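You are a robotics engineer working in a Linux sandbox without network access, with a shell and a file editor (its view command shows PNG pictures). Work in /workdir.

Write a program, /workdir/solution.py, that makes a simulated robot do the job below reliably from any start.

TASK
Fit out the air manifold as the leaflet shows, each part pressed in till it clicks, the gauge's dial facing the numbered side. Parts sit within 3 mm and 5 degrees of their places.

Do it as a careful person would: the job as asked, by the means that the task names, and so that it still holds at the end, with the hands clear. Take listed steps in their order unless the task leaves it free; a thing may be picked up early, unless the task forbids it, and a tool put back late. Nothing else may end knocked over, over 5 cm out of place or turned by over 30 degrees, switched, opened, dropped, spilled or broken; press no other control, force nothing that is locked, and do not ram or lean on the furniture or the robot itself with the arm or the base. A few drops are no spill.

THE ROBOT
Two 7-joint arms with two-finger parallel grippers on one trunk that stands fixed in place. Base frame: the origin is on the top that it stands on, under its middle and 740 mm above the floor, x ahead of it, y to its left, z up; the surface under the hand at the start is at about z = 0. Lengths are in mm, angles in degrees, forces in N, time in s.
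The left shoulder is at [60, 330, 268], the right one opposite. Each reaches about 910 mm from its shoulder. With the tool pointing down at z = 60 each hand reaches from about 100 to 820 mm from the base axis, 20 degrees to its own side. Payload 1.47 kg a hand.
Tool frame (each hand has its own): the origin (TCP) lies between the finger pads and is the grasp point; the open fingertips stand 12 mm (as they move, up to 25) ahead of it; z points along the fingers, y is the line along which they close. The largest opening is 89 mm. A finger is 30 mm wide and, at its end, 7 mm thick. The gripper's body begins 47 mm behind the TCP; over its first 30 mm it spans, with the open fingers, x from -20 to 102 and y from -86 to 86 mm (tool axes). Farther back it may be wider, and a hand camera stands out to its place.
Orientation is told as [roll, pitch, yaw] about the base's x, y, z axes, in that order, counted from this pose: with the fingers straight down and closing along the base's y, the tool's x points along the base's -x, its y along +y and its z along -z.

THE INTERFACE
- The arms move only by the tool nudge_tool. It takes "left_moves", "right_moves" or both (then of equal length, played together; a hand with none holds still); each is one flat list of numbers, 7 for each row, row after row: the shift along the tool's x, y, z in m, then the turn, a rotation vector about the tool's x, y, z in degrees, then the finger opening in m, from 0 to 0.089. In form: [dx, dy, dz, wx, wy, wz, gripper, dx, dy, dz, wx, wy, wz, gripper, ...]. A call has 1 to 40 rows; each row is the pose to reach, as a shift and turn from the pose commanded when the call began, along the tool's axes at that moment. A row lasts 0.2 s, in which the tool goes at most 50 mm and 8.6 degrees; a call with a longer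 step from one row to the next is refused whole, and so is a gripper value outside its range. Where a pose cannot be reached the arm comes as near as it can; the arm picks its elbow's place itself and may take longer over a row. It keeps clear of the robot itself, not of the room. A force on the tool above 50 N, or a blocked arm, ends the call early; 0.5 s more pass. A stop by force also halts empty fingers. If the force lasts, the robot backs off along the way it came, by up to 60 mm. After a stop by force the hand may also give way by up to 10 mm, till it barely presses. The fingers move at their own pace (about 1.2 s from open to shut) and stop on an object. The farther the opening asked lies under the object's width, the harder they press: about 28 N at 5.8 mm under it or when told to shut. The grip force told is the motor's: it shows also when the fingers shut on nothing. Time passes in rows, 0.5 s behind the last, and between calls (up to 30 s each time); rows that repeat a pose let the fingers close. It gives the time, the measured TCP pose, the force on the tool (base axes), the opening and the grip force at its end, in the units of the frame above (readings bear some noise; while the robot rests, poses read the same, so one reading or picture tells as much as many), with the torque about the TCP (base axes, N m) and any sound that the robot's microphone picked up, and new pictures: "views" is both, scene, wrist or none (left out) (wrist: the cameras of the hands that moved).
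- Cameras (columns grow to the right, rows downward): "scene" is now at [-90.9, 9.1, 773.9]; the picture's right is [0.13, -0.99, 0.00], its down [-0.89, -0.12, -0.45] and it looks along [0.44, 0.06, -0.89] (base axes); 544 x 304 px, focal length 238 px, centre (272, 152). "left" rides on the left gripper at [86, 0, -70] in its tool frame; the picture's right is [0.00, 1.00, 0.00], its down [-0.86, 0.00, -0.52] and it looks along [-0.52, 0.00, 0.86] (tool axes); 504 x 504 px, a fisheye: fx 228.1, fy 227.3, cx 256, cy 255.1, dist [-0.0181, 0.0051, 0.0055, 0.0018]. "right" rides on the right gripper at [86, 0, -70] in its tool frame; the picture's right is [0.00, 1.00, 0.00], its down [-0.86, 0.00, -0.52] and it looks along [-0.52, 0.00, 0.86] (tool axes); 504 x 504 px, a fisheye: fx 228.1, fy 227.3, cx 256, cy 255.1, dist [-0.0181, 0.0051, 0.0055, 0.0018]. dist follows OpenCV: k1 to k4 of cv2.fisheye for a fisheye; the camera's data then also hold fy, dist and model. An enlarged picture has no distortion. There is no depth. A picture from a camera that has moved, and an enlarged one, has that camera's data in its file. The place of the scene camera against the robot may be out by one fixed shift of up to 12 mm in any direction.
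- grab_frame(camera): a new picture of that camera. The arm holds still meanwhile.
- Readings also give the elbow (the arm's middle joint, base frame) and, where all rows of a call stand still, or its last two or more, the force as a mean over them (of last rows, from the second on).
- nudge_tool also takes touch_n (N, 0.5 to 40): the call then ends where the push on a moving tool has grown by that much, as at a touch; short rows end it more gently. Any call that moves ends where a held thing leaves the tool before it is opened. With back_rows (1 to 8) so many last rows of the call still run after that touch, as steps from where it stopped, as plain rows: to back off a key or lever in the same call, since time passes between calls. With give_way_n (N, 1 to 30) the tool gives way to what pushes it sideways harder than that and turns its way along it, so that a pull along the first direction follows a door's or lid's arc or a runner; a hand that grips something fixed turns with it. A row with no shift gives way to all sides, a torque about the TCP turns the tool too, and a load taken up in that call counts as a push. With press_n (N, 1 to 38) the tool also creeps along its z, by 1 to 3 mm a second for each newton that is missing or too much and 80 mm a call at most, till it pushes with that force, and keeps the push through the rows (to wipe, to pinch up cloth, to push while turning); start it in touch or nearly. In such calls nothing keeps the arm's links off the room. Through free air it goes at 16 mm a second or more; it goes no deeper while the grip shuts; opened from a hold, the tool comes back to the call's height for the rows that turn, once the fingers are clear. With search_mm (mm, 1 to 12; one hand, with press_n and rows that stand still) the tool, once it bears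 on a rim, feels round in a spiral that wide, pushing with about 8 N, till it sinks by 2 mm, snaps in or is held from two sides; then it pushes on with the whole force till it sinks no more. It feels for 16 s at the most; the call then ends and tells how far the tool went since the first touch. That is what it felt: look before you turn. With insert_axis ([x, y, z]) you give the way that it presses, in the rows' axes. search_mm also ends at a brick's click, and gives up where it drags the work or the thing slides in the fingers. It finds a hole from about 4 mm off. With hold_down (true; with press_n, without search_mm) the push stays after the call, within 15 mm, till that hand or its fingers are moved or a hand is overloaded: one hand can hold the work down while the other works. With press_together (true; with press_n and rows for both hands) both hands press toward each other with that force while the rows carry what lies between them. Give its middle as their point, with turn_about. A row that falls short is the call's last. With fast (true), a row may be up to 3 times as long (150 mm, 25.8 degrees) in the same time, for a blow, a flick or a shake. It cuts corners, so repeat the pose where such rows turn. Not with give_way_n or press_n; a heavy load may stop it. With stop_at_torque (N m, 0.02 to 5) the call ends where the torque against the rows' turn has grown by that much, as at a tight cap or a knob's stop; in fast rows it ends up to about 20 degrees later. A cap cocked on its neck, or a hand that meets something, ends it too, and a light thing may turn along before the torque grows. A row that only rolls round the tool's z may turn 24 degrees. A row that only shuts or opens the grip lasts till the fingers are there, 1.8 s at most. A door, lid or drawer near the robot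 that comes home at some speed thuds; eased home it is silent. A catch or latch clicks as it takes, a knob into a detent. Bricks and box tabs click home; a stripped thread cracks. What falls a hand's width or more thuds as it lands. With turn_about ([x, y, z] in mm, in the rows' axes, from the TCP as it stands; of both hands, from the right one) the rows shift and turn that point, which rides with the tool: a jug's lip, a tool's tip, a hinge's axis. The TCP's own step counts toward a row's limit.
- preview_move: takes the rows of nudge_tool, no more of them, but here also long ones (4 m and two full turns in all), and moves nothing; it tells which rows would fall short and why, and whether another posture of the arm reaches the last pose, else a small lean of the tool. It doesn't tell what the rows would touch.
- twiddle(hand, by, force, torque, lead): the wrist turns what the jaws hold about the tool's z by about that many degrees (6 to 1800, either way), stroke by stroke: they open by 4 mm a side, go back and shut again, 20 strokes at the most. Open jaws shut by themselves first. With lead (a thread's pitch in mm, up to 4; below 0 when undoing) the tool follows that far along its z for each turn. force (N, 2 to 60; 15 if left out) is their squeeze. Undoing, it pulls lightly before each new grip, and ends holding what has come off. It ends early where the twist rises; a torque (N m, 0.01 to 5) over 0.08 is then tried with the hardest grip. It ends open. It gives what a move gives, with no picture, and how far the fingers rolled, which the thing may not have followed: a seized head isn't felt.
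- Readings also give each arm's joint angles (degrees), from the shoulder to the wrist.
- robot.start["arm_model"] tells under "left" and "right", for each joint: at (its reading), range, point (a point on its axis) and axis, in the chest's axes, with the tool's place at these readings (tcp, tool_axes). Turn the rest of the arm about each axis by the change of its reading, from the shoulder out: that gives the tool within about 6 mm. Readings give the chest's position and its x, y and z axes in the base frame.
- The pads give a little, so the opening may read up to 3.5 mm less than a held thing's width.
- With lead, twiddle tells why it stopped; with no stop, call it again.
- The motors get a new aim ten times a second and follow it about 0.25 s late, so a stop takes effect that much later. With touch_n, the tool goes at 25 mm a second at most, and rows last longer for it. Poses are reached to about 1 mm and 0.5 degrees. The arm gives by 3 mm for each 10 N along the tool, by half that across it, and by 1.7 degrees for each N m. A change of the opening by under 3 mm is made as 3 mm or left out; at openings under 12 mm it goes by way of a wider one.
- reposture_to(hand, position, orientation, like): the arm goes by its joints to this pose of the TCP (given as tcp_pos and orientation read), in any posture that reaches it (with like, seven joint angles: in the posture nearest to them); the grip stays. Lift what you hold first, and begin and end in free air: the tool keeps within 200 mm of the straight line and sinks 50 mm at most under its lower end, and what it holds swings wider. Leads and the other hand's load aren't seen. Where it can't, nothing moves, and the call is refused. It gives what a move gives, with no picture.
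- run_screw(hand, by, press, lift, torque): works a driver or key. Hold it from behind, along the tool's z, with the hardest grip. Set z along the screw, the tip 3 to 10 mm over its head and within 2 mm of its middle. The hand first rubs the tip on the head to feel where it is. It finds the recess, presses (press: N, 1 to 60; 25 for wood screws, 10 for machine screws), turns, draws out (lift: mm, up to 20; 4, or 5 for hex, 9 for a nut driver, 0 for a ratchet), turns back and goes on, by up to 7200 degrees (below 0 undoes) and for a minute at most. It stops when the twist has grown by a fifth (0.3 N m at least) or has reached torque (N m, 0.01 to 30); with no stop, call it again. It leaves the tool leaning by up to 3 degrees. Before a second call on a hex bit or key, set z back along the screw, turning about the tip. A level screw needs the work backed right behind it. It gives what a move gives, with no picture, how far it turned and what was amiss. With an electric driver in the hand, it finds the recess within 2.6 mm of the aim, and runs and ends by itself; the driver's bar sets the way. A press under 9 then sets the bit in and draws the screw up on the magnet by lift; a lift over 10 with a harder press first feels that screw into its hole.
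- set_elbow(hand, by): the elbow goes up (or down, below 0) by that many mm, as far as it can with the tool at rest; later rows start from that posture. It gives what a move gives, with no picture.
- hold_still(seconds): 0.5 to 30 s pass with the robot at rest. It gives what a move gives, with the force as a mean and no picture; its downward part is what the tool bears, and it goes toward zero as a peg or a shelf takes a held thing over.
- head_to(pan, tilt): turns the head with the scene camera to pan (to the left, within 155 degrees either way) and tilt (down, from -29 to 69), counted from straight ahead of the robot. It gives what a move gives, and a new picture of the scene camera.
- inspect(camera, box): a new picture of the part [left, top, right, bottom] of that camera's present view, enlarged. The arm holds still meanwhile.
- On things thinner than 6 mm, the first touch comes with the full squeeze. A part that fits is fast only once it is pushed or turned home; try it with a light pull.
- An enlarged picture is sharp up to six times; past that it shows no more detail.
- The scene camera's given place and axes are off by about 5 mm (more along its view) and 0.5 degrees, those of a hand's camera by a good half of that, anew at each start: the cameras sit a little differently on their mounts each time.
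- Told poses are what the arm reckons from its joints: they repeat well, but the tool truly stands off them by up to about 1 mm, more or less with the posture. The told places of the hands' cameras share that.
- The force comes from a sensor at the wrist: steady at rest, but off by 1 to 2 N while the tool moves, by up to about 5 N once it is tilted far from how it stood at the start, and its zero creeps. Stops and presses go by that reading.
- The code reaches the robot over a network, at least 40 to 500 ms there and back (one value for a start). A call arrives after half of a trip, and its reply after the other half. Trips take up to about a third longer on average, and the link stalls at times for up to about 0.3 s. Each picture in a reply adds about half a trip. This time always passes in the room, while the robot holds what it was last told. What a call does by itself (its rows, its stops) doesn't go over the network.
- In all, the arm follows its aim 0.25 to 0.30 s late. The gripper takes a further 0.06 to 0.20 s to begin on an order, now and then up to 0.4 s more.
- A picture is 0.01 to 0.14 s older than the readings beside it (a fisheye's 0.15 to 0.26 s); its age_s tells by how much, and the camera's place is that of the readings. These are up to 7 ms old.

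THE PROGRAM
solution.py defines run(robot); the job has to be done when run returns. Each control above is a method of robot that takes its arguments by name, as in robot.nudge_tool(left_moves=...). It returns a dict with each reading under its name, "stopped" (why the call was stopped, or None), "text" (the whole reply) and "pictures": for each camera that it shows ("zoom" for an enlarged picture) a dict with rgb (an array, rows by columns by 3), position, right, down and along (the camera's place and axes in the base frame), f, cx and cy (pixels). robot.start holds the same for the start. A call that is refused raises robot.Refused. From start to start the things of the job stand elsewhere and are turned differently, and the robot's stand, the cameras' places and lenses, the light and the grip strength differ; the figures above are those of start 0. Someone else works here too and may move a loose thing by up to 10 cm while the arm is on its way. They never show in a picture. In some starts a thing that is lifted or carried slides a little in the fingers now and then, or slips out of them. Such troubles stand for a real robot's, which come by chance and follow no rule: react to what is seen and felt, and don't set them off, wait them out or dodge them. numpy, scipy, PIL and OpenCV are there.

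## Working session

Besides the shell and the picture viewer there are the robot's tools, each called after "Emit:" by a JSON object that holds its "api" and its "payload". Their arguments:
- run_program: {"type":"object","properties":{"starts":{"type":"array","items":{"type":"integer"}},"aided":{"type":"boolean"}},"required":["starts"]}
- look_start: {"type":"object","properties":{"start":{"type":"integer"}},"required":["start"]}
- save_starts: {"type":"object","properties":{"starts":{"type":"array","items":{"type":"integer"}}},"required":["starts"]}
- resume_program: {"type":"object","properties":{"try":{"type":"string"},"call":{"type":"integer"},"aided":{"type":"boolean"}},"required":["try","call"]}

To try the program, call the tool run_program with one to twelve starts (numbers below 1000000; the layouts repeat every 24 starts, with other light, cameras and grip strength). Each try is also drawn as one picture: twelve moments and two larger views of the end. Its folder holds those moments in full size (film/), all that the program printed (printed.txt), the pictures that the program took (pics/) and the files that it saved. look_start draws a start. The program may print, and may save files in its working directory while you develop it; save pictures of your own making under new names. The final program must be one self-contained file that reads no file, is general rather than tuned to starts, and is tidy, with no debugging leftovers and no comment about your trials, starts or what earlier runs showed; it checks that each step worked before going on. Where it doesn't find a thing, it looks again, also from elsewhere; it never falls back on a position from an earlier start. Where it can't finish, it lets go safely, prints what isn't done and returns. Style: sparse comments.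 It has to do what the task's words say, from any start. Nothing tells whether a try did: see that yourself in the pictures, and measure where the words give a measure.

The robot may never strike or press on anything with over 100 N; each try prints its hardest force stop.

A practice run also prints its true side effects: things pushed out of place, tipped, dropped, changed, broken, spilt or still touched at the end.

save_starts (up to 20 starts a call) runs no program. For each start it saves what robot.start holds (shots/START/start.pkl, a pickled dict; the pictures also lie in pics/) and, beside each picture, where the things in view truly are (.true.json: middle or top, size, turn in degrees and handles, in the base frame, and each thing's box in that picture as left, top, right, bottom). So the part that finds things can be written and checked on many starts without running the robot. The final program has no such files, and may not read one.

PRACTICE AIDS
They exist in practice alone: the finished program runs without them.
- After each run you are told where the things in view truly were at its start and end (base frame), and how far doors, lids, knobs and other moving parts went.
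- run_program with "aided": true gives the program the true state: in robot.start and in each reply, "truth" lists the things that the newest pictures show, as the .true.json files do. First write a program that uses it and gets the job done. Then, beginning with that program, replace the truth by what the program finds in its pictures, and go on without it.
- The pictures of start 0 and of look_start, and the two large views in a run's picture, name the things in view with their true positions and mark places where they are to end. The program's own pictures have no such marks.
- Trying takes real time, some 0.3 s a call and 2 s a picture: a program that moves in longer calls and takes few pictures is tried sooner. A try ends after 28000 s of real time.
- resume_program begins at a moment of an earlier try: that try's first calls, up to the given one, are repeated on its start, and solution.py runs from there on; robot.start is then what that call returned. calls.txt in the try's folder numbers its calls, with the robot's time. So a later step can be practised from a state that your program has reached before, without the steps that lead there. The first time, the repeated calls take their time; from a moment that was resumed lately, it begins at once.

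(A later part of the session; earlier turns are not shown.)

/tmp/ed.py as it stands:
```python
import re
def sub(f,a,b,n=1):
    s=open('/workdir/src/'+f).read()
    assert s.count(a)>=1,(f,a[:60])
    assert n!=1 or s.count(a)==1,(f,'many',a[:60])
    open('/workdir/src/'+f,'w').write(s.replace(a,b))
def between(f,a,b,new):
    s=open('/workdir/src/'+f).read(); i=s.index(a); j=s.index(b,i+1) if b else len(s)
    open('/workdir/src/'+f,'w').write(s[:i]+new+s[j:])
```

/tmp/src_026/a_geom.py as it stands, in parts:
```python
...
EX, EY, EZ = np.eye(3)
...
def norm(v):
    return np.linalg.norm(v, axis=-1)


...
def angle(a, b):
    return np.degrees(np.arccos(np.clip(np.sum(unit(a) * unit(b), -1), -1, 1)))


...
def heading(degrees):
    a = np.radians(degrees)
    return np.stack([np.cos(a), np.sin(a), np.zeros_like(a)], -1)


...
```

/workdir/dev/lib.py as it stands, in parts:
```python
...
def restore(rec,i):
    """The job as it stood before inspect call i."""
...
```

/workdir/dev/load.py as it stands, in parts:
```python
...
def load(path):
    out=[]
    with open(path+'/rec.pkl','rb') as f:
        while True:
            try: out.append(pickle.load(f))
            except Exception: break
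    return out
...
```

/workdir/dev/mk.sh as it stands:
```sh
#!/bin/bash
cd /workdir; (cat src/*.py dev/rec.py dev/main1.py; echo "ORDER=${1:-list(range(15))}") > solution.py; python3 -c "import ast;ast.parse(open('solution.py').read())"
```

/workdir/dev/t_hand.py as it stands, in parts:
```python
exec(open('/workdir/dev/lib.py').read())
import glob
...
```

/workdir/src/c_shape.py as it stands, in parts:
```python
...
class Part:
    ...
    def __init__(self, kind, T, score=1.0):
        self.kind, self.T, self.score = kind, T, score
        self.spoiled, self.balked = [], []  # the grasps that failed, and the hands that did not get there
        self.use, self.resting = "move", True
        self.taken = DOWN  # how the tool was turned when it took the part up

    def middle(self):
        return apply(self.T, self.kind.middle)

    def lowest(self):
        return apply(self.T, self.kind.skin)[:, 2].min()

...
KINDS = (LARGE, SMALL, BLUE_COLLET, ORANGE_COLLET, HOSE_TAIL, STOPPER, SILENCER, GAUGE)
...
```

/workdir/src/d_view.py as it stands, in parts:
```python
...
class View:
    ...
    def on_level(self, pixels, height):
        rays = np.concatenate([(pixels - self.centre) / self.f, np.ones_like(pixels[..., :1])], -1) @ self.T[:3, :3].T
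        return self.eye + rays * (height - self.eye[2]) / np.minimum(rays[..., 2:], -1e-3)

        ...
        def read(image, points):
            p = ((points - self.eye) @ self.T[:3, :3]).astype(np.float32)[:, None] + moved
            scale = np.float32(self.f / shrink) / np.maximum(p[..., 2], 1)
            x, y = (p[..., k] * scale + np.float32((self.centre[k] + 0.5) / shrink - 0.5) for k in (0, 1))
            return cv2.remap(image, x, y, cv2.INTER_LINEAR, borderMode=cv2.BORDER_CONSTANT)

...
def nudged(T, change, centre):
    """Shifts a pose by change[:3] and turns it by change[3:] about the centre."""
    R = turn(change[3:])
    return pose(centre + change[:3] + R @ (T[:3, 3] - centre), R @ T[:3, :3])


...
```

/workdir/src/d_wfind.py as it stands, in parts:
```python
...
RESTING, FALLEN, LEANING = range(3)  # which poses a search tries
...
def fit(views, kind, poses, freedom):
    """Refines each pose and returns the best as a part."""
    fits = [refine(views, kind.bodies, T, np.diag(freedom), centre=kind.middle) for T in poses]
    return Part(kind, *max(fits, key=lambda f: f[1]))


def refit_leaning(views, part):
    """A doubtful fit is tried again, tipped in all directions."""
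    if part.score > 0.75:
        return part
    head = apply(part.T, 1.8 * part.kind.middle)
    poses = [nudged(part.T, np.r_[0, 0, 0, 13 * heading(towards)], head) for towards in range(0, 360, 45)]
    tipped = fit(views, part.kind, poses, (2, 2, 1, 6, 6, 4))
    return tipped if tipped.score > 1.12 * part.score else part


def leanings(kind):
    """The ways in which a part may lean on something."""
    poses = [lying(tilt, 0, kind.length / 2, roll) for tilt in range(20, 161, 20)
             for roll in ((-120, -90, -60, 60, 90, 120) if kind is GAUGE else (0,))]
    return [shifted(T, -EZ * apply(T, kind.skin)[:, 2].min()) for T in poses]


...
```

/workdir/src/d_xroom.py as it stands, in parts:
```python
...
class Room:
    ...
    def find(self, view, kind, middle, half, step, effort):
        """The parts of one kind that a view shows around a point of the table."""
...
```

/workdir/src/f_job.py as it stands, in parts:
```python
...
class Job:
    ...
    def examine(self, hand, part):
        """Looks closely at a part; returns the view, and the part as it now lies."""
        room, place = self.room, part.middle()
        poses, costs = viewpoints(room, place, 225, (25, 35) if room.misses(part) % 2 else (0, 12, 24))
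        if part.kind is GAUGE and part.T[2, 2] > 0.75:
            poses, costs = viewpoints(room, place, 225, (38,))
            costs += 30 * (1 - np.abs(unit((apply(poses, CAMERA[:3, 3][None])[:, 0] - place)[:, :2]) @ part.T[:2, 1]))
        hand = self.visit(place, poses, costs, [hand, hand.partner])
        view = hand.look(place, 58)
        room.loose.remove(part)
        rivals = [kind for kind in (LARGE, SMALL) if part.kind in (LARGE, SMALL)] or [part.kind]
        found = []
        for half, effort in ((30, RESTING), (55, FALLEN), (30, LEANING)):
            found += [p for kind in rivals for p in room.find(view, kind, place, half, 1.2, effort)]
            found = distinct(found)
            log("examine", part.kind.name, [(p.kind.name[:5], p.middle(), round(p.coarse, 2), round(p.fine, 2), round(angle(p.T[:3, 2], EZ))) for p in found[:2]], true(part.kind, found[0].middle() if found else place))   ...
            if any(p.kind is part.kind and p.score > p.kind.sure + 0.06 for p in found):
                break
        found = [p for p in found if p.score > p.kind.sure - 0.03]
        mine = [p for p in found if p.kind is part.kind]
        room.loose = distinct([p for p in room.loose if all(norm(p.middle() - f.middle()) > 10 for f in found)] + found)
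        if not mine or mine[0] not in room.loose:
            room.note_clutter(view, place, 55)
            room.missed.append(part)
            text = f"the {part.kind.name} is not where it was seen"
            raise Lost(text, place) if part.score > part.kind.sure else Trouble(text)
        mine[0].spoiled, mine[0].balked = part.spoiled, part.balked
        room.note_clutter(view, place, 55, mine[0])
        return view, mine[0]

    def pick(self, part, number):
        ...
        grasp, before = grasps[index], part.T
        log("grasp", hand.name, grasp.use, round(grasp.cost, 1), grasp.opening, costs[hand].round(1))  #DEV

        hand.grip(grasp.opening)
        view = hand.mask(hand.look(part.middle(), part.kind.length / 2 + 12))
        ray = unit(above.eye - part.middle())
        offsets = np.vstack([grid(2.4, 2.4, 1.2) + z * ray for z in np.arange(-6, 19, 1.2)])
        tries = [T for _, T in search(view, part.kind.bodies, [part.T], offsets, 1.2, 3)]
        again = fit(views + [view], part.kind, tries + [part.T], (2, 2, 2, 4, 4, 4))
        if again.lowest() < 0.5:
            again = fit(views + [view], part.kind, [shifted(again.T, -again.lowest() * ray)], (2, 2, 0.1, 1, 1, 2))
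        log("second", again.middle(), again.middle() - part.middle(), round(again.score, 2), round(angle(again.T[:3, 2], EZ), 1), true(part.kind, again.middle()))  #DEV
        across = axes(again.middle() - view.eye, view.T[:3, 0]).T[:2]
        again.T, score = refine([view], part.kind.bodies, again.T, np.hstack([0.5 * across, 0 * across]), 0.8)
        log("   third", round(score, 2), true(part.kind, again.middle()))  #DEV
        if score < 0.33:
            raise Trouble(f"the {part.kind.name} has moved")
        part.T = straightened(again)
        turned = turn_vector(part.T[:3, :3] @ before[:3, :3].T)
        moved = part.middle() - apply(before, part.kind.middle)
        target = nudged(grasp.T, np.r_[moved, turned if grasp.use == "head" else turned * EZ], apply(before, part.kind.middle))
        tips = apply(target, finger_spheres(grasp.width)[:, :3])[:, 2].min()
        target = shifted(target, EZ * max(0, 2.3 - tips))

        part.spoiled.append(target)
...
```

```bash
cd /workdir && cat > /tmp/e.py <<'E'
exec(open('/workdir/dev/ed.py').read())
between('d_wfind.py','def refit_leaning','def leanings(kind):','''def close_fit(views, kind, poses, freedom):
    """Like `fit`, but a doubtful result is tried again, tipped in all directions."""
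    part = fit(views, kind, poses, freedom)
    if part.score > 0.75:
        return part
    top = part.middle() + EZ * 0.8 * (part.middle()[2] - part.lowest())
    poses = [nudged(part.T, np.r_[0, 0, 0, 13 * heading(towards)], top) for towards in range(0, 360, 45)]
    tipped = fit(views, kind, poses, (2, 2, 1, 6, 6, 4))
    log("   tipped", round(part.score, 2), round(tipped.score, 2))  #DEV
    return tipped if tipped.score > max(part.score + 0.1, 0.5) else part


''')
sub('f_job.py','''        mine[0].spoiled, mine[0].balked = part.spoiled, part.balked
''','''        mine[0].T = close_fit([view], part.kind, [mine[0].T], [0.05] * 6).T
        mine[0].spoiled, mine[0].balked, mine[0].doubts = part.spoiled, part.balked, part.doubts
''')
sub('f_job.py','again = fit(views + [view], part.kind, tries + [part.T], (2, 2, 2, 4, 4, 4))','again = close_fit(views + [view], part.kind, tries + [part.T], (2, 2, 2, 4, 4, 4))')
sub('f_job.py','''        if score < 0.33:
''','''        if score < 0.33 - 0.06 * part.doubts:
            part.doubts += 1
''')
sub('c_shape.py','''        self.use, self.resting = "move", True
''','''        self.use, self.resting = "move", True
        self.doubts = 0  # how often the last look before gripping did not confirm it
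''')
E
python3 /tmp/e.py; cat > /tmp/v2.py <<'E'
exec(open('/workdir/dev/lib.py').read())
import time
def log(*a): print(*a,end=' ')
for run in sys.argv[1:]:
    rec=load('runs/'+run)
    idx=[i for i,r in enumerate(rec) if r[0]=='inspect']
    prev=None; n=0
    for i in idx:
        job,hand,view=restore(rec,i)
        if hand.load or hand.partner.load or not job.room.loose: continue
        c=view.on_level(np.array([[252.,252]]),10)[0]
        if not 205<norm(view.eye-c)<250: continue
        tr=[t for t in rec[i][2]['truth'] if any(all(w in t['name'] for w in k.name.split()) for k in KINDS[4:]) and t['centre'][2]<40]
        tr=[t for t in tr if norm(np.array(t['centre'])-c)[...]<35]
        if not tr: continue
        t=tr[0]; kind=[k for k in KINDS[4:] if all(w in t['name'] for w in k.name.split())][0]
        ps=job.room.find(view,kind,np.array(t['centre']),30,1.2,RESTING)
        if not ps: continue
        p=ps[0]; q=close_fit([view],kind,[p.T],[0.05]*6)
        print(run,i,kind.name,t['tilt'],round(p.fine,2),round(angle(p.T[:3,2],EZ)),'->',round(q.score,2),round(angle(q.T[:3,2],EZ)),p.middle()-t['centre'],q.middle()-t['centre'])
E
python3 /tmp/v2.py 030_start4 030_start5 030_start6 028_start1 028_start2
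```

```text
   tipped 0.6 0.56 030_start4 467 hose tail 96 0.6 96 -> 0.6 96 [0.   1.16 0.76] [-0.    1.16  0.76]
030_start4 519 stopper 83 0.81 84 -> 0.8 84 [-0.72  0.52 -0.36] [-0.72  0.51 -0.37]
   tipped 0.74 0.77 030_start4 543 stopper 83 0.81 85 -> 0.74 85 [ 0.96 -1.83 -0.35] [ 0.95 -1.81 -0.37]
   tipped 0.63 0.64 030_start4 647 hose tail 96 0.63 96 -> 0.63 96 [-1.16 -0.33  0.36] [-1.16 -0.32  0.36]
   tipped 0.6 0.68 030_start4 695 silencer 90 0.68 90 -> 0.6 90 [ 2.15 -1.21  0.6 ] [ 2.16 -1.23  0.59]
030_start4 743 gauge 90 0.79 86 -> 0.79 86 [-0.8  -1.27  2.38] [-0.8  -1.27  2.39]
030_start4 752 gauge 90 0.79 86 -> 0.79 86 [-1.72  0.31  2.41] [-1.72  0.31  2.42]
030_start4 770 gauge 90 0.8 87 -> 0.8 87 [-1.48 -0.3   2.41] [-1.48 -0.3   2.42]
030_start4 789 gauge 90 0.79 87 -> 0.79 87 [-1.58 -0.09  2.64] [-1.58 -0.09  2.65]
   tipped 0.56 0.58 030_start5 415 hose tail 96 0.56 96 -> 0.56 96 [-0.05  0.76 -0.1 ] [-0.04  0.77 -0.11]
   tipped 0.75 0.77 030_start5 465 stopper 83 0.81 84 -> 0.75 84 [-0.22 -0.43 -0.37] [-0.21 -0.43 -0.38]
   tipped 0.51 0.47 030_start5 520 hose tail 96 0.51 96 -> 0.51 96 [-1.11 -0.6   0.32] [-1.11 -0.6   0.32]
   tipped 0.58 0.58 030_start5 538 hose tail 96 0.58 96 -> 0.58 96 [-0.54  1.22 -0.11] [-0.54  1.21 -0.11]
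   tipped 0.64 0.7 030_start5 589 silencer 90 0.71 91 -> 0.64 91 [-0.54  0.85  0.7 ] [-0.5   0.83  0.69]
   tipped 0.64 0.66 030_start5 606 silencer 90 0.67 91 -> 0.64 91 [-1.74 -0.03  0.66] [-1.72 -0.03  0.65]
030_start5 657 gauge 90 0.78 86 -> 0.79 86 [0.01 0.52 1.4 ] [0.01 0.53 1.4 ]
   tipped 0.64 0.66 030_start5 677 gauge 90 0.64 88 -> 0.64 88 [-2.68  0.24  1.37] [-2.68  0.24  1.37]
   tipped 0.59 0.58 030_start6 465 hose tail 96 0.58 96 -> 0.59 96 [0.27 0.72 0.41] [0.26 0.7  0.41]
   tipped 0.55 0.56 030_start6 484 hose tail 96 0.55 97 -> 0.55 97 [1.16 0.9  0.49] [1.16 0.9  0.49]
   tipped 0.68 0.67 030_start6 537 stopper 83 0.75 85 -> 0.68 85 [ 0.69  0.29 -0.35] [ 0.72  0.29 -0.36]
   tipped 0.72 0.77 030_start6 555 stopper 83 0.79 85 -> 0.72 85 [ 1.02  0.45 -0.35] [ 1.03  0.44 -0.37]
   tipped 0.57 0.58 030_start6 603 hose tail 96 0.57 96 -> 0.57 96 [-0.94 -0.78 -0.01] [-0.94 -0.77 -0.01]
   tipped 0.63 0.66 030_start6 658 silencer 90 0.67 91 -> 0.63 91 [-0.02 -0.64  0.66] [-0.01 -0.65  0.65]
   tipped 0.55 0.69 030_start6 717 gauge 90 0.55 85 -> 0.69 87 [-1.11  0.31  1.22] [0.5  0.49 1.82]
   tipped 0.56 0.38 030_start6 722 gauge 90 0.55 89 -> 0.56 89 [ 1.52 -1.79  1.11] [ 1.53 -1.8   1.11]
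   tipped 0.65 0.59 028_start1 475 hose tail 96 0.65 96 -> 0.65 96 [ 1.07 -1.13  0.05] [ 1.07 -1.13  0.05]
   tipped 0.74 0.77 028_start1 523 stopper 83 0.79 84 -> 0.74 84 [ 0.55 -1.3  -0.37] [ 0.57 -1.31 -0.38]
   tipped 0.72 0.76 028_start1 545 stopper 83 0.75 85 -> 0.72 85 [-1.42  1.15 -0.34] [-1.4   1.19 -0.35]
   tipped 0.66 0.56 028_start1 591 hose tail 96 0.66 96 -> 0.66 96 [ 0.18 -0.88  0.3 ] [ 0.17 -0.87  0.3 ]
   tipped 0.71 0.48 028_start1 638 silencer 0 0.72 2 -> 0.71 2 [ 0.62 -1.04 -2.85] [ 0.63 -1.04 -2.85]
028_start1 669 gauge 90 0.78 87 -> 0.78 87 [ 0.45 -0.12  1.65] [ 0.45 -0.12  1.66]
   tipped 0.54 0.55 028_start2 513 hose tail 96 0.54 96 -> 0.54 96 [-0.81 -0.61 -0.09] [-0.8  -0.61 -0.1 ]
   tipped 0.58 0.54 028_start2 532 hose tail 96 0.58 96 -> 0.58 96 [ 1.01 -0.39 -0.04] [ 1.   -0.39 -0.04]
   tipped 0.6 0.76 028_start2 581 stopper 83 0.65 84 -> 0.76 84 [ 0.74  0.03 -0.38] [ 0.43  0.11 -1.43]
   tipped 0.5 0.56 028_start2 671 hose tail 96 0.5 96 -> 0.5 96 [ 0.25  0.03 -0.1 ] [ 0.23  0.03 -0.11]
   tipped 0.46 0.58 028_start2 723 silencer 90 0.6 91 -> 0.58 91 [ 0.33 -0.51  0.69] [ 0.26 -0.57 -1.29]
   tipped 0.61 0.65 028_start2 746 silencer 90 0.65 90 -> 0.61 90 [ 0.3  -0.4   0.64] [ 0.3  -0.42  0.62]
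```

```bash
cd /workdir && cat > /tmp/e.py <<'E'
exec(open('/workdir/dev/ed.py').read())
sub('f_job.py','''        mine[0].T = close_fit([view], part.kind, [mine[0].T], [0.05] * 6).T
''','''        if abs(mine[0].T[2, 2]) > 0.75:
            mine[0].T = close_fit([view], part.kind, [mine[0].T], (1, 1, 0.1, 1, 1, 1)).T
''')
E
python3 /tmp/e.py; dev/mk.sh; cat dev/sum.sh
```

```text
#!/bin/bash
for r in "$@"; do echo "### $r"; awk '/^==/{p=$2" "$3" "$4} /TROUBLE|SOUND|Error|^end|excused/{print NR": ["p"] "$0}' /workdir/runs/$r/log.txt | sed 's/<run_path>.//; s/TROUBLE//' | cut -c1-125; done
```

Emit:
{"api": "run_program", "payload": {"starts": [3,7,8,9,10,11], "aided": true}}

```text
start 3: the program ran to its end; ended at 1648 s after 892 calls; force stops 0; side effects: none; picture: runs/031_start3/film.png
truly, at the start (base frame, mm): red manifold block middle [340.0, 59.0, 19.0], turned 84.0 degrees; large brass cartridge middle [447.0, 306.0, 12.0], turned -146.0 degrees; blue release collet middle [438.0, 251.0, 9.0], turned 123.0 degrees; large brass cartridge middle [124.0, 130.0, 12.0], turned 87.0 degrees; blue release collet middle [236.0, 156.0, 10.0], turned 130.0 degrees; small brass cartridge middle [61.0, 248.0, 12.0], turned -117.0 degrees; orange release collet middle [329.0, 376.0, 9.0], turned 162.0 degrees; large brass cartridge middle [222.0, 360.0, 12.0], turned 87.0 degrees; blue release collet middle [233.0, -246.0, 9.0], turned -51.0 degrees; small brass cartridge middle [468.0, 88.0, 12.0], turned 85.0 degrees; orange release collet middle [144.0, 53.0, 9.0], turned 105.0 degrees; push-in hose tail middle [108.0, -171.0, 9.0], turned -56.0 degrees; push-in hose tail middle [421.0, -58.0, 9.0], turned 153.0 degrees; yellow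 blanking stopper middle [106.0, -20.0, 10.0], turned 100.0 degrees; sintered bronze silencer middle [160.0, 235.0, 8.0], turned 63.0 degrees; black pressure gauge middle [310.0, -230.0, 10.0], turned -116.0 degrees
truly, at the end (base frame, mm): red manifold block middle [341.0, 56.0, 19.0], turned 84.0 degrees; large brass cartridge middle [333.0, -21.0, 36.0], turned 163.0 degrees; blue release collet middle [333.0, -21.0, 47.0], turned 74.0 degrees; large brass cartridge middle [345.0, 98.0, 36.0], turned 35.0 degrees; blue release collet middle [345.0, 98.0, 47.0], turned 155.0 degrees; small brass cartridge middle [349.0, 138.0, 36.0], turned -1.0 degrees; orange release collet middle [349.0, 138.0, 47.0], turned 157.0 degrees; large brass cartridge middle [337.0, 19.0, 36.0], turned 35.0 degrees; blue release collet middle [337.0, 19.0, 47.0], turned 49.0 degrees; small brass cartridge middle [341.0, 59.0, 36.0], turned 64.0 degrees; orange release collet middle [341.0, 59.0, 47.0], turned 99.0 degrees; push-in hose tail middle [345.0, 98.0, 58.0], turned 163.0 degrees; push-in hose tail middle [333.0, -21.0, 58.0], turned 164.0 degrees; yellow blanking stopper middle [337.0, 19.0, 53.0], turned -171.0 degrees; sintered bronze silencer middle [349.0, 138.0, 57.0], turned 83.0 degrees; black pressure gauge middle [425.0, -5.0, 15.0], turned 91.0 degrees

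start 7: the program ran to its end; ended at 1441 s after 819 calls; force stops 0; side effects: none; picture: runs/031_start7/film.png
truly, at the start (base frame, mm): red manifold block middle [311.0, 73.0, 19.0], turned -92.0 degrees; large brass cartridge middle [158.0, 244.0, 12.0], turned -4.0 degrees; blue release collet middle [415.0, 163.0, 9.0], turned -65.0 degrees; large brass cartridge middle [289.0, 373.0, 12.0], turned 7.0 degrees; blue release collet middle [420.0, 236.0, 9.0], turned -5.0 degrees; small brass cartridge middle [92.0, 114.0, 12.0], turned -129.0 degrees; orange release collet middle [155.0, 182.0, 9.0], turned 150.0 degrees; large brass cartridge middle [96.0, 207.0, 12.0], turned 62.0 degrees; blue release collet middle [221.0, -241.0, 9.0], turned 6.0 degrees; small brass cartridge middle [499.0, 346.0, 12.0], turned 132.0 degrees; push-in hose tail middle [314.0, -234.0, 9.0], turned -25.0 degrees; push-in hose tail middle [148.0, 58.0, 9.0], turned -145.0 degrees; yellow blanking stopper middle [141.0, -18.0, 10.0], turned 80.0 degrees; sintered bronze silencer middle [396.0, 84.0, 8.0], turned 84.0 degrees; black pressure gauge middle [414.0, 18.0, 10.0], turned -98.0 degrees; air manifold leaflet middle [585.0, 64.0, 133.0], turned -94.0 degrees
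truly, at the end (base frame, mm): red manifold block middle [311.0, 73.0, 19.0], turned -92.0 degrees; large brass cartridge middle [312.0, 110.0, 36.0], turned 84.0 degrees; blue release collet middle [312.0, 110.0, 47.0], turned -97.0 degrees; large brass cartridge middle [313.0, 150.0, 36.0], turned 6.0 degrees; blue release collet middle [310.0, 30.0, 47.0], turned -81.0 degrees; small brass cartridge middle [311.0, 70.0, 36.0], turned -175.0 degrees; orange release collet middle [311.0, 70.0, 47.0], turned -152.0 degrees; large brass cartridge middle [310.0, 30.0, 36.0], turned 0.0 degrees; small brass cartridge middle [308.0, -10.0, 36.0], turned 62.0 degrees; orange release collet middle [308.0, -10.0, 47.0], turned 61.0 degrees; push-in hose tail middle [313.0, 150.0, 58.0], turned -170.0 degrees; push-in hose tail middle [310.0, 30.0, 58.0], turned 157.0 degrees; yellow blanking stopper middle [312.0, 110.0, 53.0], turned 176.0 degrees; sintered bronze silencer middle [308.0, -10.0, 57.0], turned 180.0 degrees; black pressure gauge middle [311.0, 70.0, 69.0], turned -92.0 degrees; knurled thumb nut middle [220.0, 477.0, 23.0], turned -129.0 degrees

start 8: the program ran to its end; ended at 1631 s after 866 calls; force stops 0; side effects: none; picture: runs/031_start8/film.png
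truly, at the start (base frame, mm): red manifold block middle [316.0, 81.0, 19.0], turned -91.0 degrees; large brass cartridge middle [162.0, 8.0, 12.0], turned -18.0 degrees; blue release collet middle [124.0, -69.0, 9.0], turned 161.0 degrees; large brass cartridge middle [86.0, 162.0, 12.0], turned -127.0 degrees; blue release collet middle [152.0, 184.0, 9.0], turned 108.0 degrees; small brass cartridge middle [436.0, 286.0, 12.0], turned 16.0 degrees; orange release collet middle [117.0, 73.0, 9.0], turned 107.0 degrees; large brass cartridge middle [414.0, 27.0, 12.0], turned -153.0 degrees; blue release collet middle [425.0, -48.0, 9.0], turned 115.0 degrees; small brass cartridge middle [155.0, 124.0, 12.0], turned -168.0 degrees; orange release collet middle [435.0, -151.0, 9.0], turned -79.0 degrees; push-in hose tail middle [143.0, -240.0, 9.0], turned 156.0 degrees; push-in hose tail middle [266.0, -218.0, 9.0], turned 79.0 degrees; yellow blanking stopper middle [411.0, 141.0, 10.0], turned -121.0 degrees; sintered bronze silencer middle [148.0, 252.0, 8.0], turned 18.0 degrees; black pressure gauge middle [166.0, -102.0, 10.0], turned 161.0 degrees
truly, at the end (base frame, mm): red manifold block middle [316.0, 81.0, 19.0], turned -91.0 degrees; large brass cartridge middle [316.0, 118.0, 36.0], turned 86.0 degrees; blue release collet middle [316.0, 118.0, 47.0], turned 63.0 degrees; large brass cartridge middle [315.0, 38.0, 36.0], turned 156.0 degrees; blue release collet middle [317.0, 158.0, 47.0], turned 63.0 degrees; small brass cartridge middle [315.0, 78.0, 36.0], turned -29.0 degrees; orange release collet middle [314.0, -2.0, 47.0], turned 106.0 degrees; large brass cartridge middle [317.0, 158.0, 36.0], turned 145.0 degrees; blue release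 collet middle [315.0, 38.0, 47.0], turned 22.0 degrees; small brass cartridge middle [314.0, -2.0, 36.0], turned -170.0 degrees; orange release collet middle [315.0, 78.0, 47.0], turned 27.0 degrees; push-in hose tail middle [315.0, 38.0, 58.0], turned 168.0 degrees; push-in hose tail middle [317.0, 158.0, 58.0], turned 168.0 degrees; yellow blanking stopper middle [316.0, 118.0, 53.0], turned 161.0 degrees; sintered bronze silencer middle [314.0, -2.0, 57.0], turned 57.0 degrees; black pressure gauge middle [315.0, 78.0, 69.0], turned -91.0 degrees

start 9: the program ran to its end; ended at 1198 s after 763 calls; force stops 0; side effects: none; picture: runs/031_start9/film.png
truly, at the start (base frame, mm): red manifold block middle [315.0, 74.0, 19.0], turned -84.0 degrees; large brass cartridge middle [486.0, 346.0, 12.0], turned 125.0 degrees; blue release collet middle [402.0, 62.0, 9.0], turned -128.0 degrees; large brass cartridge middle [84.0, 130.0, 12.0], turned -100.0 degrees; blue release collet middle [408.0, -232.0, 9.0], turned 82.0 degrees; small brass cartridge middle [108.0, 52.0, 12.0], turned -178.0 degrees; orange release collet middle [149.0, 235.0, 9.0], turned 113.0 degrees; large brass cartridge middle [445.0, 137.0, 12.0], turned 180.0 degrees; blue release collet middle [154.0, 40.0, 9.0], turned 58.0 degrees; small brass cartridge middle [131.0, 108.0, 12.0], turned -128.0 degrees; orange release collet middle [430.0, -72.0, 9.0], turned 174.0 degrees; push-in hose tail middle [99.0, -55.0, 9.0], turned 46.0 degrees; push-in hose tail middle [498.0, -178.0, 9.0], turned 50.0 degrees; yellow blanking stopper middle [166.0, -126.0, 10.0], turned -105.0 degrees; sintered bronze silencer middle [426.0, 252.0, 8.0], turned 174.0 degrees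; black pressure gauge middle [221.0, -209.0, 10.0], turned 71.0 degrees
truly, at the end (base frame, mm): red manifold block middle [315.0, 74.0, 19.0], turned -84.0 degrees; large brass cartridge middle [307.0, 151.0, 36.0], turned 71.0 degrees; blue release collet middle [311.0, 112.0, 47.0], turned -137.0 degrees; large brass cartridge middle [320.0, 32.0, 36.0], turned -153.0 degrees; blue release collet middle [320.0, 32.0, 47.0], turned 178.0 degrees; small brass cartridge middle [324.0, -8.0, 36.0], turned -151.0 degrees; orange release collet middle [324.0, -8.0, 47.0], turned 44.0 degrees; large brass cartridge middle [311.0, 112.0, 36.0], turned 157.0 degrees; blue release collet middle [307.0, 151.0, 47.0], turned 18.0 degrees; small brass cartridge middle [316.0, 72.0, 36.0], turned -163.0 degrees; orange release collet middle [316.0, 72.0, 47.0], turned 134.0 degrees; push-in hose tail middle [307.0, 151.0, 58.0], turned 152.0 degrees; push-in hose tail middle [320.0, 32.0, 58.0], turned 174.0 degrees; yellow blanking stopper middle [311.0, 112.0, 53.0], turned -175.0 degrees; sintered bronze silencer middle [324.0, -8.0, 57.0], turned 6.0 degrees; black pressure gauge middle [316.0, 72.0, 69.0], turned -84.0 degrees

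start 10: the program ran to its end; ended at 1092 s after 726 calls; force stops 0; side effects: none; picture: runs/031_start10/film.png
truly, at the start (base frame, mm): red manifold block middle [310.0, 79.0, 19.0], turned -92.0 degrees; large brass cartridge middle [121.0, 255.0, 12.0], turned -60.0 degrees; blue release collet middle [105.0, 57.0, 9.0], turned 93.0 degrees; large brass cartridge middle [409.0, 12.0, 12.0], turned 176.0 degrees; blue release collet middle [330.0, -238.0, 9.0], turned -33.0 degrees; small brass cartridge middle [489.0, 314.0, 12.0], turned -154.0 degrees; orange release collet middle [414.0, 200.0, 9.0], turned 17.0 degrees; large brass cartridge middle [129.0, 111.0, 12.0], turned 104.0 degrees; blue release collet middle [139.0, -75.0, 9.0], turned 26.0 degrees; small brass cartridge middle [419.0, 297.0, 12.0], turned 179.0 degrees; orange release collet middle [162.0, -1.0, 9.0], turned 136.0 degrees; push-in hose tail middle [406.0, 115.0, 9.0], turned 74.0 degrees; push-in hose tail middle [411.0, -93.0, 9.0], turned 117.0 degrees; yellow blanking stopper middle [112.0, -158.0, 10.0], turned 151.0 degrees; sintered bronze silencer middle [218.0, 200.0, 8.0], turned 79.0 degrees; black pressure gauge middle [36.0, -116.0, 10.0], turned -35.0 degrees
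truly, at the end (base frame, mm): red manifold block middle [308.0, 78.0, 19.0], turned -93.0 degrees; large brass cartridge middle [313.0, 156.0, 36.0], turned -118.0 degrees; blue release collet middle [306.0, 36.0, 47.0], turned 105.0 degrees; large brass cartridge middle [306.0, 36.0, 36.0], turned 173.0 degrees; blue release collet middle [313.0, 156.0, 47.0], turned 40.0 degrees; small brass cartridge middle [304.0, -4.0, 36.0], turned -173.0 degrees; orange release collet middle [308.0, 76.0, 47.0], turned -17.0 degrees; large brass cartridge middle [310.0, 116.0, 36.0], turned 115.0 degrees; blue release collet middle [310.0, 116.0, 47.0], turned 54.0 degrees; small brass cartridge middle [308.0, 76.0, 36.0], turned 131.0 degrees; orange release collet middle [304.0, -4.0, 47.0], turned 179.0 degrees; push-in hose tail middle [313.0, 156.0, 58.0], turned 166.0 degrees; push-in hose tail middle [306.0, 36.0, 58.0], turned -172.0 degrees; yellow blanking stopper middle [310.0, 116.0, 53.0], turned 177.0 degrees; sintered bronze silencer middle [304.0, -4.0, 57.0], turned 87.0 degrees; black pressure gauge middle [308.0, 76.0, 69.0], turned -93.0 degrees

start 11: the program ran to its end; ended at 93 s after 51 calls; force stops 0; side effects: none; picture: runs/031_start11/film.png
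truly, at the start (base frame, mm): red manifold block middle [320.0, 384.0, 19.0], turned -88.0 degrees; large brass cartridge middle [143.0, 627.0, 12.0], turned -138.0 degrees; blue release collet middle [72.0, 429.0, 9.0], turned 42.0 degrees; large brass cartridge middle [170.0, 573.0, 12.0], turned -171.0 degrees; blue release collet middle [124.0, 106.0, 9.0], turned -113.0 degrees; small brass cartridge middle [429.0, 563.0, 12.0], turned 18.0 degrees; orange release collet middle [451.0, 227.0, 9.0], turned 44.0 degrees; large brass cartridge middle [445.0, 380.0, 12.0], turned -110.0 degrees; blue release collet middle [176.0, 108.0, 9.0], turned -47.0 degrees; small brass cartridge middle [447.0, 617.0, 12.0], turned 57.0 degrees; orange release collet middle [131.0, 410.0, 9.0], turned 55.0 degrees; push-in hose tail middle [363.0, 260.0, 9.0], turned 64.0 degrees; push-in hose tail middle [404.0, 437.0, 9.0], turned -95.0 degrees; yellow blanking stopper middle [166.0, 198.0, 10.0], turned -105.0 degrees; sintered bronze silencer middle [400.0, 337.0, 8.0], turned 2.0 degrees; black pressure gauge middle [96.0, 191.0, 10.0], turned -30.0 degrees
truly, at the end (base frame, mm): red manifold block middle [320.0, 384.0, 19.0], turned -88.0 degrees; large brass cartridge middle [143.0, 627.0, 12.0], turned -138.0 degrees; blue release collet middle [72.0, 429.0, 9.0], turned 42.0 degrees; large brass cartridge middle [170.0, 573.0, 12.0], turned -171.0 degrees; blue release collet middle [124.0, 106.0, 9.0], turned -113.0 degrees; small brass cartridge middle [429.0, 563.0, 12.0], turned 18.0 degrees; orange release collet middle [451.0, 227.0, 9.0], turned 44.0 degrees; large brass cartridge middle [445.0, 380.0, 12.0], turned -110.0 degrees; blue release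 collet middle [176.0, 108.0, 9.0], turned -47.0 degrees; small brass cartridge middle [447.0, 617.0, 12.0], turned 57.0 degrees; orange release collet middle [131.0, 410.0, 9.0], turned 55.0 degrees; push-in hose tail middle [363.0, 260.0, 9.0], turned 64.0 degrees; push-in hose tail middle [404.0, 437.0, 9.0], turned -95.0 degrees; yellow blanking stopper middle [166.0, 198.0, 10.0], turned -105.0 degrees; sintered bronze silencer middle [400.0, 337.0, 8.0], turned 2.0 degrees; black pressure gauge middle [96.0, 191.0, 10.0], turned -30.0 degrees
```

```bash
cd /workdir; dev/sum.sh 031_start3 031_start7 031_start8 031_start9 031_start10; cat runs/031_start11/log.txt | cut -c1-220
```

```text
### 031_start3
18: []    excused: Refusal: reposture_to was refused: it found no way there; nothing moved
45: [large cartridge 2]    excused: Trouble: the arm did not get where it was sent
79: [small cartridge 3]  the small cartridge is not where it was seen
84: [small cartridge 3]  the small cartridge is not where it was seen
309: [hose tail 4]    excused: Refusal: reposture_to was refused: it found no way there; nothing moved
317: [hose tail 4]  the hose tail is not where it was seen
320: [hose tail 4]    excused: Refusal: reposture_to was refused: it found no way there; nothing moved
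398: [gauge 3 1856]  the gauge is not held as it seemed
405: [gauge 3 1856]  the gauge is not where it was seen
412: [gauge 3 1856]  the gauge is not where it was seen
417: [gauge 3 1856]    excused: Refusal: reposture_to was refused: it found no way there; nothing moved
450: [gauge 3 1856]     if time.time() > LIMIT[0]: raise TimeoutError('dev limit')
452: [gauge 3 1856] TimeoutError: dev limit
454: [gauge 3 1856] end 2561 1648.4 893
### 031_start7
42: [large cartridge 2]  the large cartridge is not where it was seen
102: [small cartridge 5]    excused: Trouble: the arm did not get where it was sent
106: [small cartridge 5]  the small cartridge is not where it was seen
111: [small cartridge 5]  the small cartridge is not where it was seen
121: [small cartridge 5]  the small cartridge is not between the fingers
125: [small cartridge 5]  the small cartridge is not where it was seen
135: [small cartridge 5]  the small cartridge has moved
151: [small cartridge 5]  the small cartridge is not where it was seen
320: [stopper 2 1422] SOUND 607 heard: pop
430: [gauge 3 1854]    excused: Trouble: the arm did not get where it was sent
431: [gauge 3 1854] end 2144 1440.6 819
### 031_start8
18: []    excused: Refusal: reposture_to was refused: it found no way there; nothing moved
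150: [blue collet 2] SOUND 302 heard: pop
184: [blue collet 4]  the blue collet slipped out of the right hand
268: [stopper 2 1298] SOUND 499 heard: thud
269: [stopper 2 1298]  the stopper slipped out of the right hand
284: [stopper 2 1298]    excused: Refusal: reposture_to was refused: it found no way there; nothing moved
316: [hose tail 4]    excused: Refusal: reposture_to was refused: it found no way there; nothing moved
322: [hose tail 4]  the hose tail is not where it was seen
325: [hose tail 4]    excused: Refusal: reposture_to was refused: it found no way there; nothing moved
330: [hose tail 4]  the hose tail is not where it was seen
376: [silencer 5 1963]  the silencer is not between the fingers
418: [gauge 3 2170]  the gauge has moved
445: [gauge 3 2170] end 2373 1630.8 866
### 031_start9
16: []    excused: Refusal: reposture_to was refused: it found no way there; nothing moved
22: []    excused: Refusal: reposture_to was refused: it found no way there; nothing moved
250: [stopper 2 1185]    excused: Refusal: reposture_to was refused: it found no way there; nothing moved
368: [gauge 3 1621] end 1815 1197.7 763
### 031_start10
21: []    excused: Refusal: reposture_to was refused: it found no way there; nothing moved
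147: [blue collet 1] SOUND 297 heard: pop
347: [gauge 3 1546]    excused: Trouble: the arm did not get where it was sent
383: [gauge 3 1546] end 1734 1092.1 726
STOP 6 reposture_to stopped (right hand): the arm was blocked; the commanded pose is now the measured one
   excused: <run_path>.Trouble: the arm did not get where it was sent
calib right 0.65
calib right 0.73
calib right 0.85
calib right 0.83
calib right 0.71
calib right 0.62
STOP 29 reposture_to stopped (right hand): the arm was blocked; the commanded pose is now the measured one
   excused: <run_path>.Trouble: the arm did not get where it was sent
calib left 0.68
calib left 0.69
calib left 0.83
calib left 0.81
calib left 0.74
calib left 0.61
calib rms 0.3684580438453057 [320.8 382.6   0. ] -88.32988443890189
STOP 46 reposture_to stopped (right hand): the arm was blocked (hand on something outside); the commanded pose is now the measured one
   excused: <run_path>.Trouble: the arm did not get where it was sent
STOP 47 reposture_to stopped (right hand): the arm was blocked; the commanded pose is now the measured one
   excused: <run_path>.Trouble: the arm did not get where it was sent
STOP 48 reposture_to stopped (right hand): the arm was blocked; the commanded pose is now the measured one
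   excused: <run_path>.Trouble: the arm did not get where it was sent
STOP 49 reposture_to stopped (right hand): the arm was blocked; the commanded pose is now the measured one
   excused: <run_path>.Trouble: the arm did not get where it was sent
STOP 50 reposture_to stopped (right hand): the arm was blocked; the commanded pose is now the measured one
   excused: <run_path>.Trouble: the arm did not get where it was sent
STOP 51 reposture_to stopped (right hand): the arm was blocked; the commanded pose is now the measured one
   excused: <run_path>.Trouble: the arm did not get where it was sent
   excused: <run_path>.Trouble: the right arm cannot get out of the way
Traceback (most recent call last):
  File "solution.py", line 2129, in run
    job.prepare(); log('prepared',round(time.time()-t),rec.last['time'],rec.n)
    ~~~~~~~~~~~^^
  File "solution.py", line 1537, in prepare
    self.measure_cards()
    ~~~~~~~~~~~~~~~~~~^^
  File "solution.py", line 1606, in measure_cards
    hand = self.visit(target, poses, np.array([0, 0, 0, 0, 4, 4, 4, 4]))
  File "solution.py", line 1527, in visit
    raise Trouble("no hand can look at that place")
<run_path>.Trouble: no hand can look at that place

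end 109 92.1 51
```

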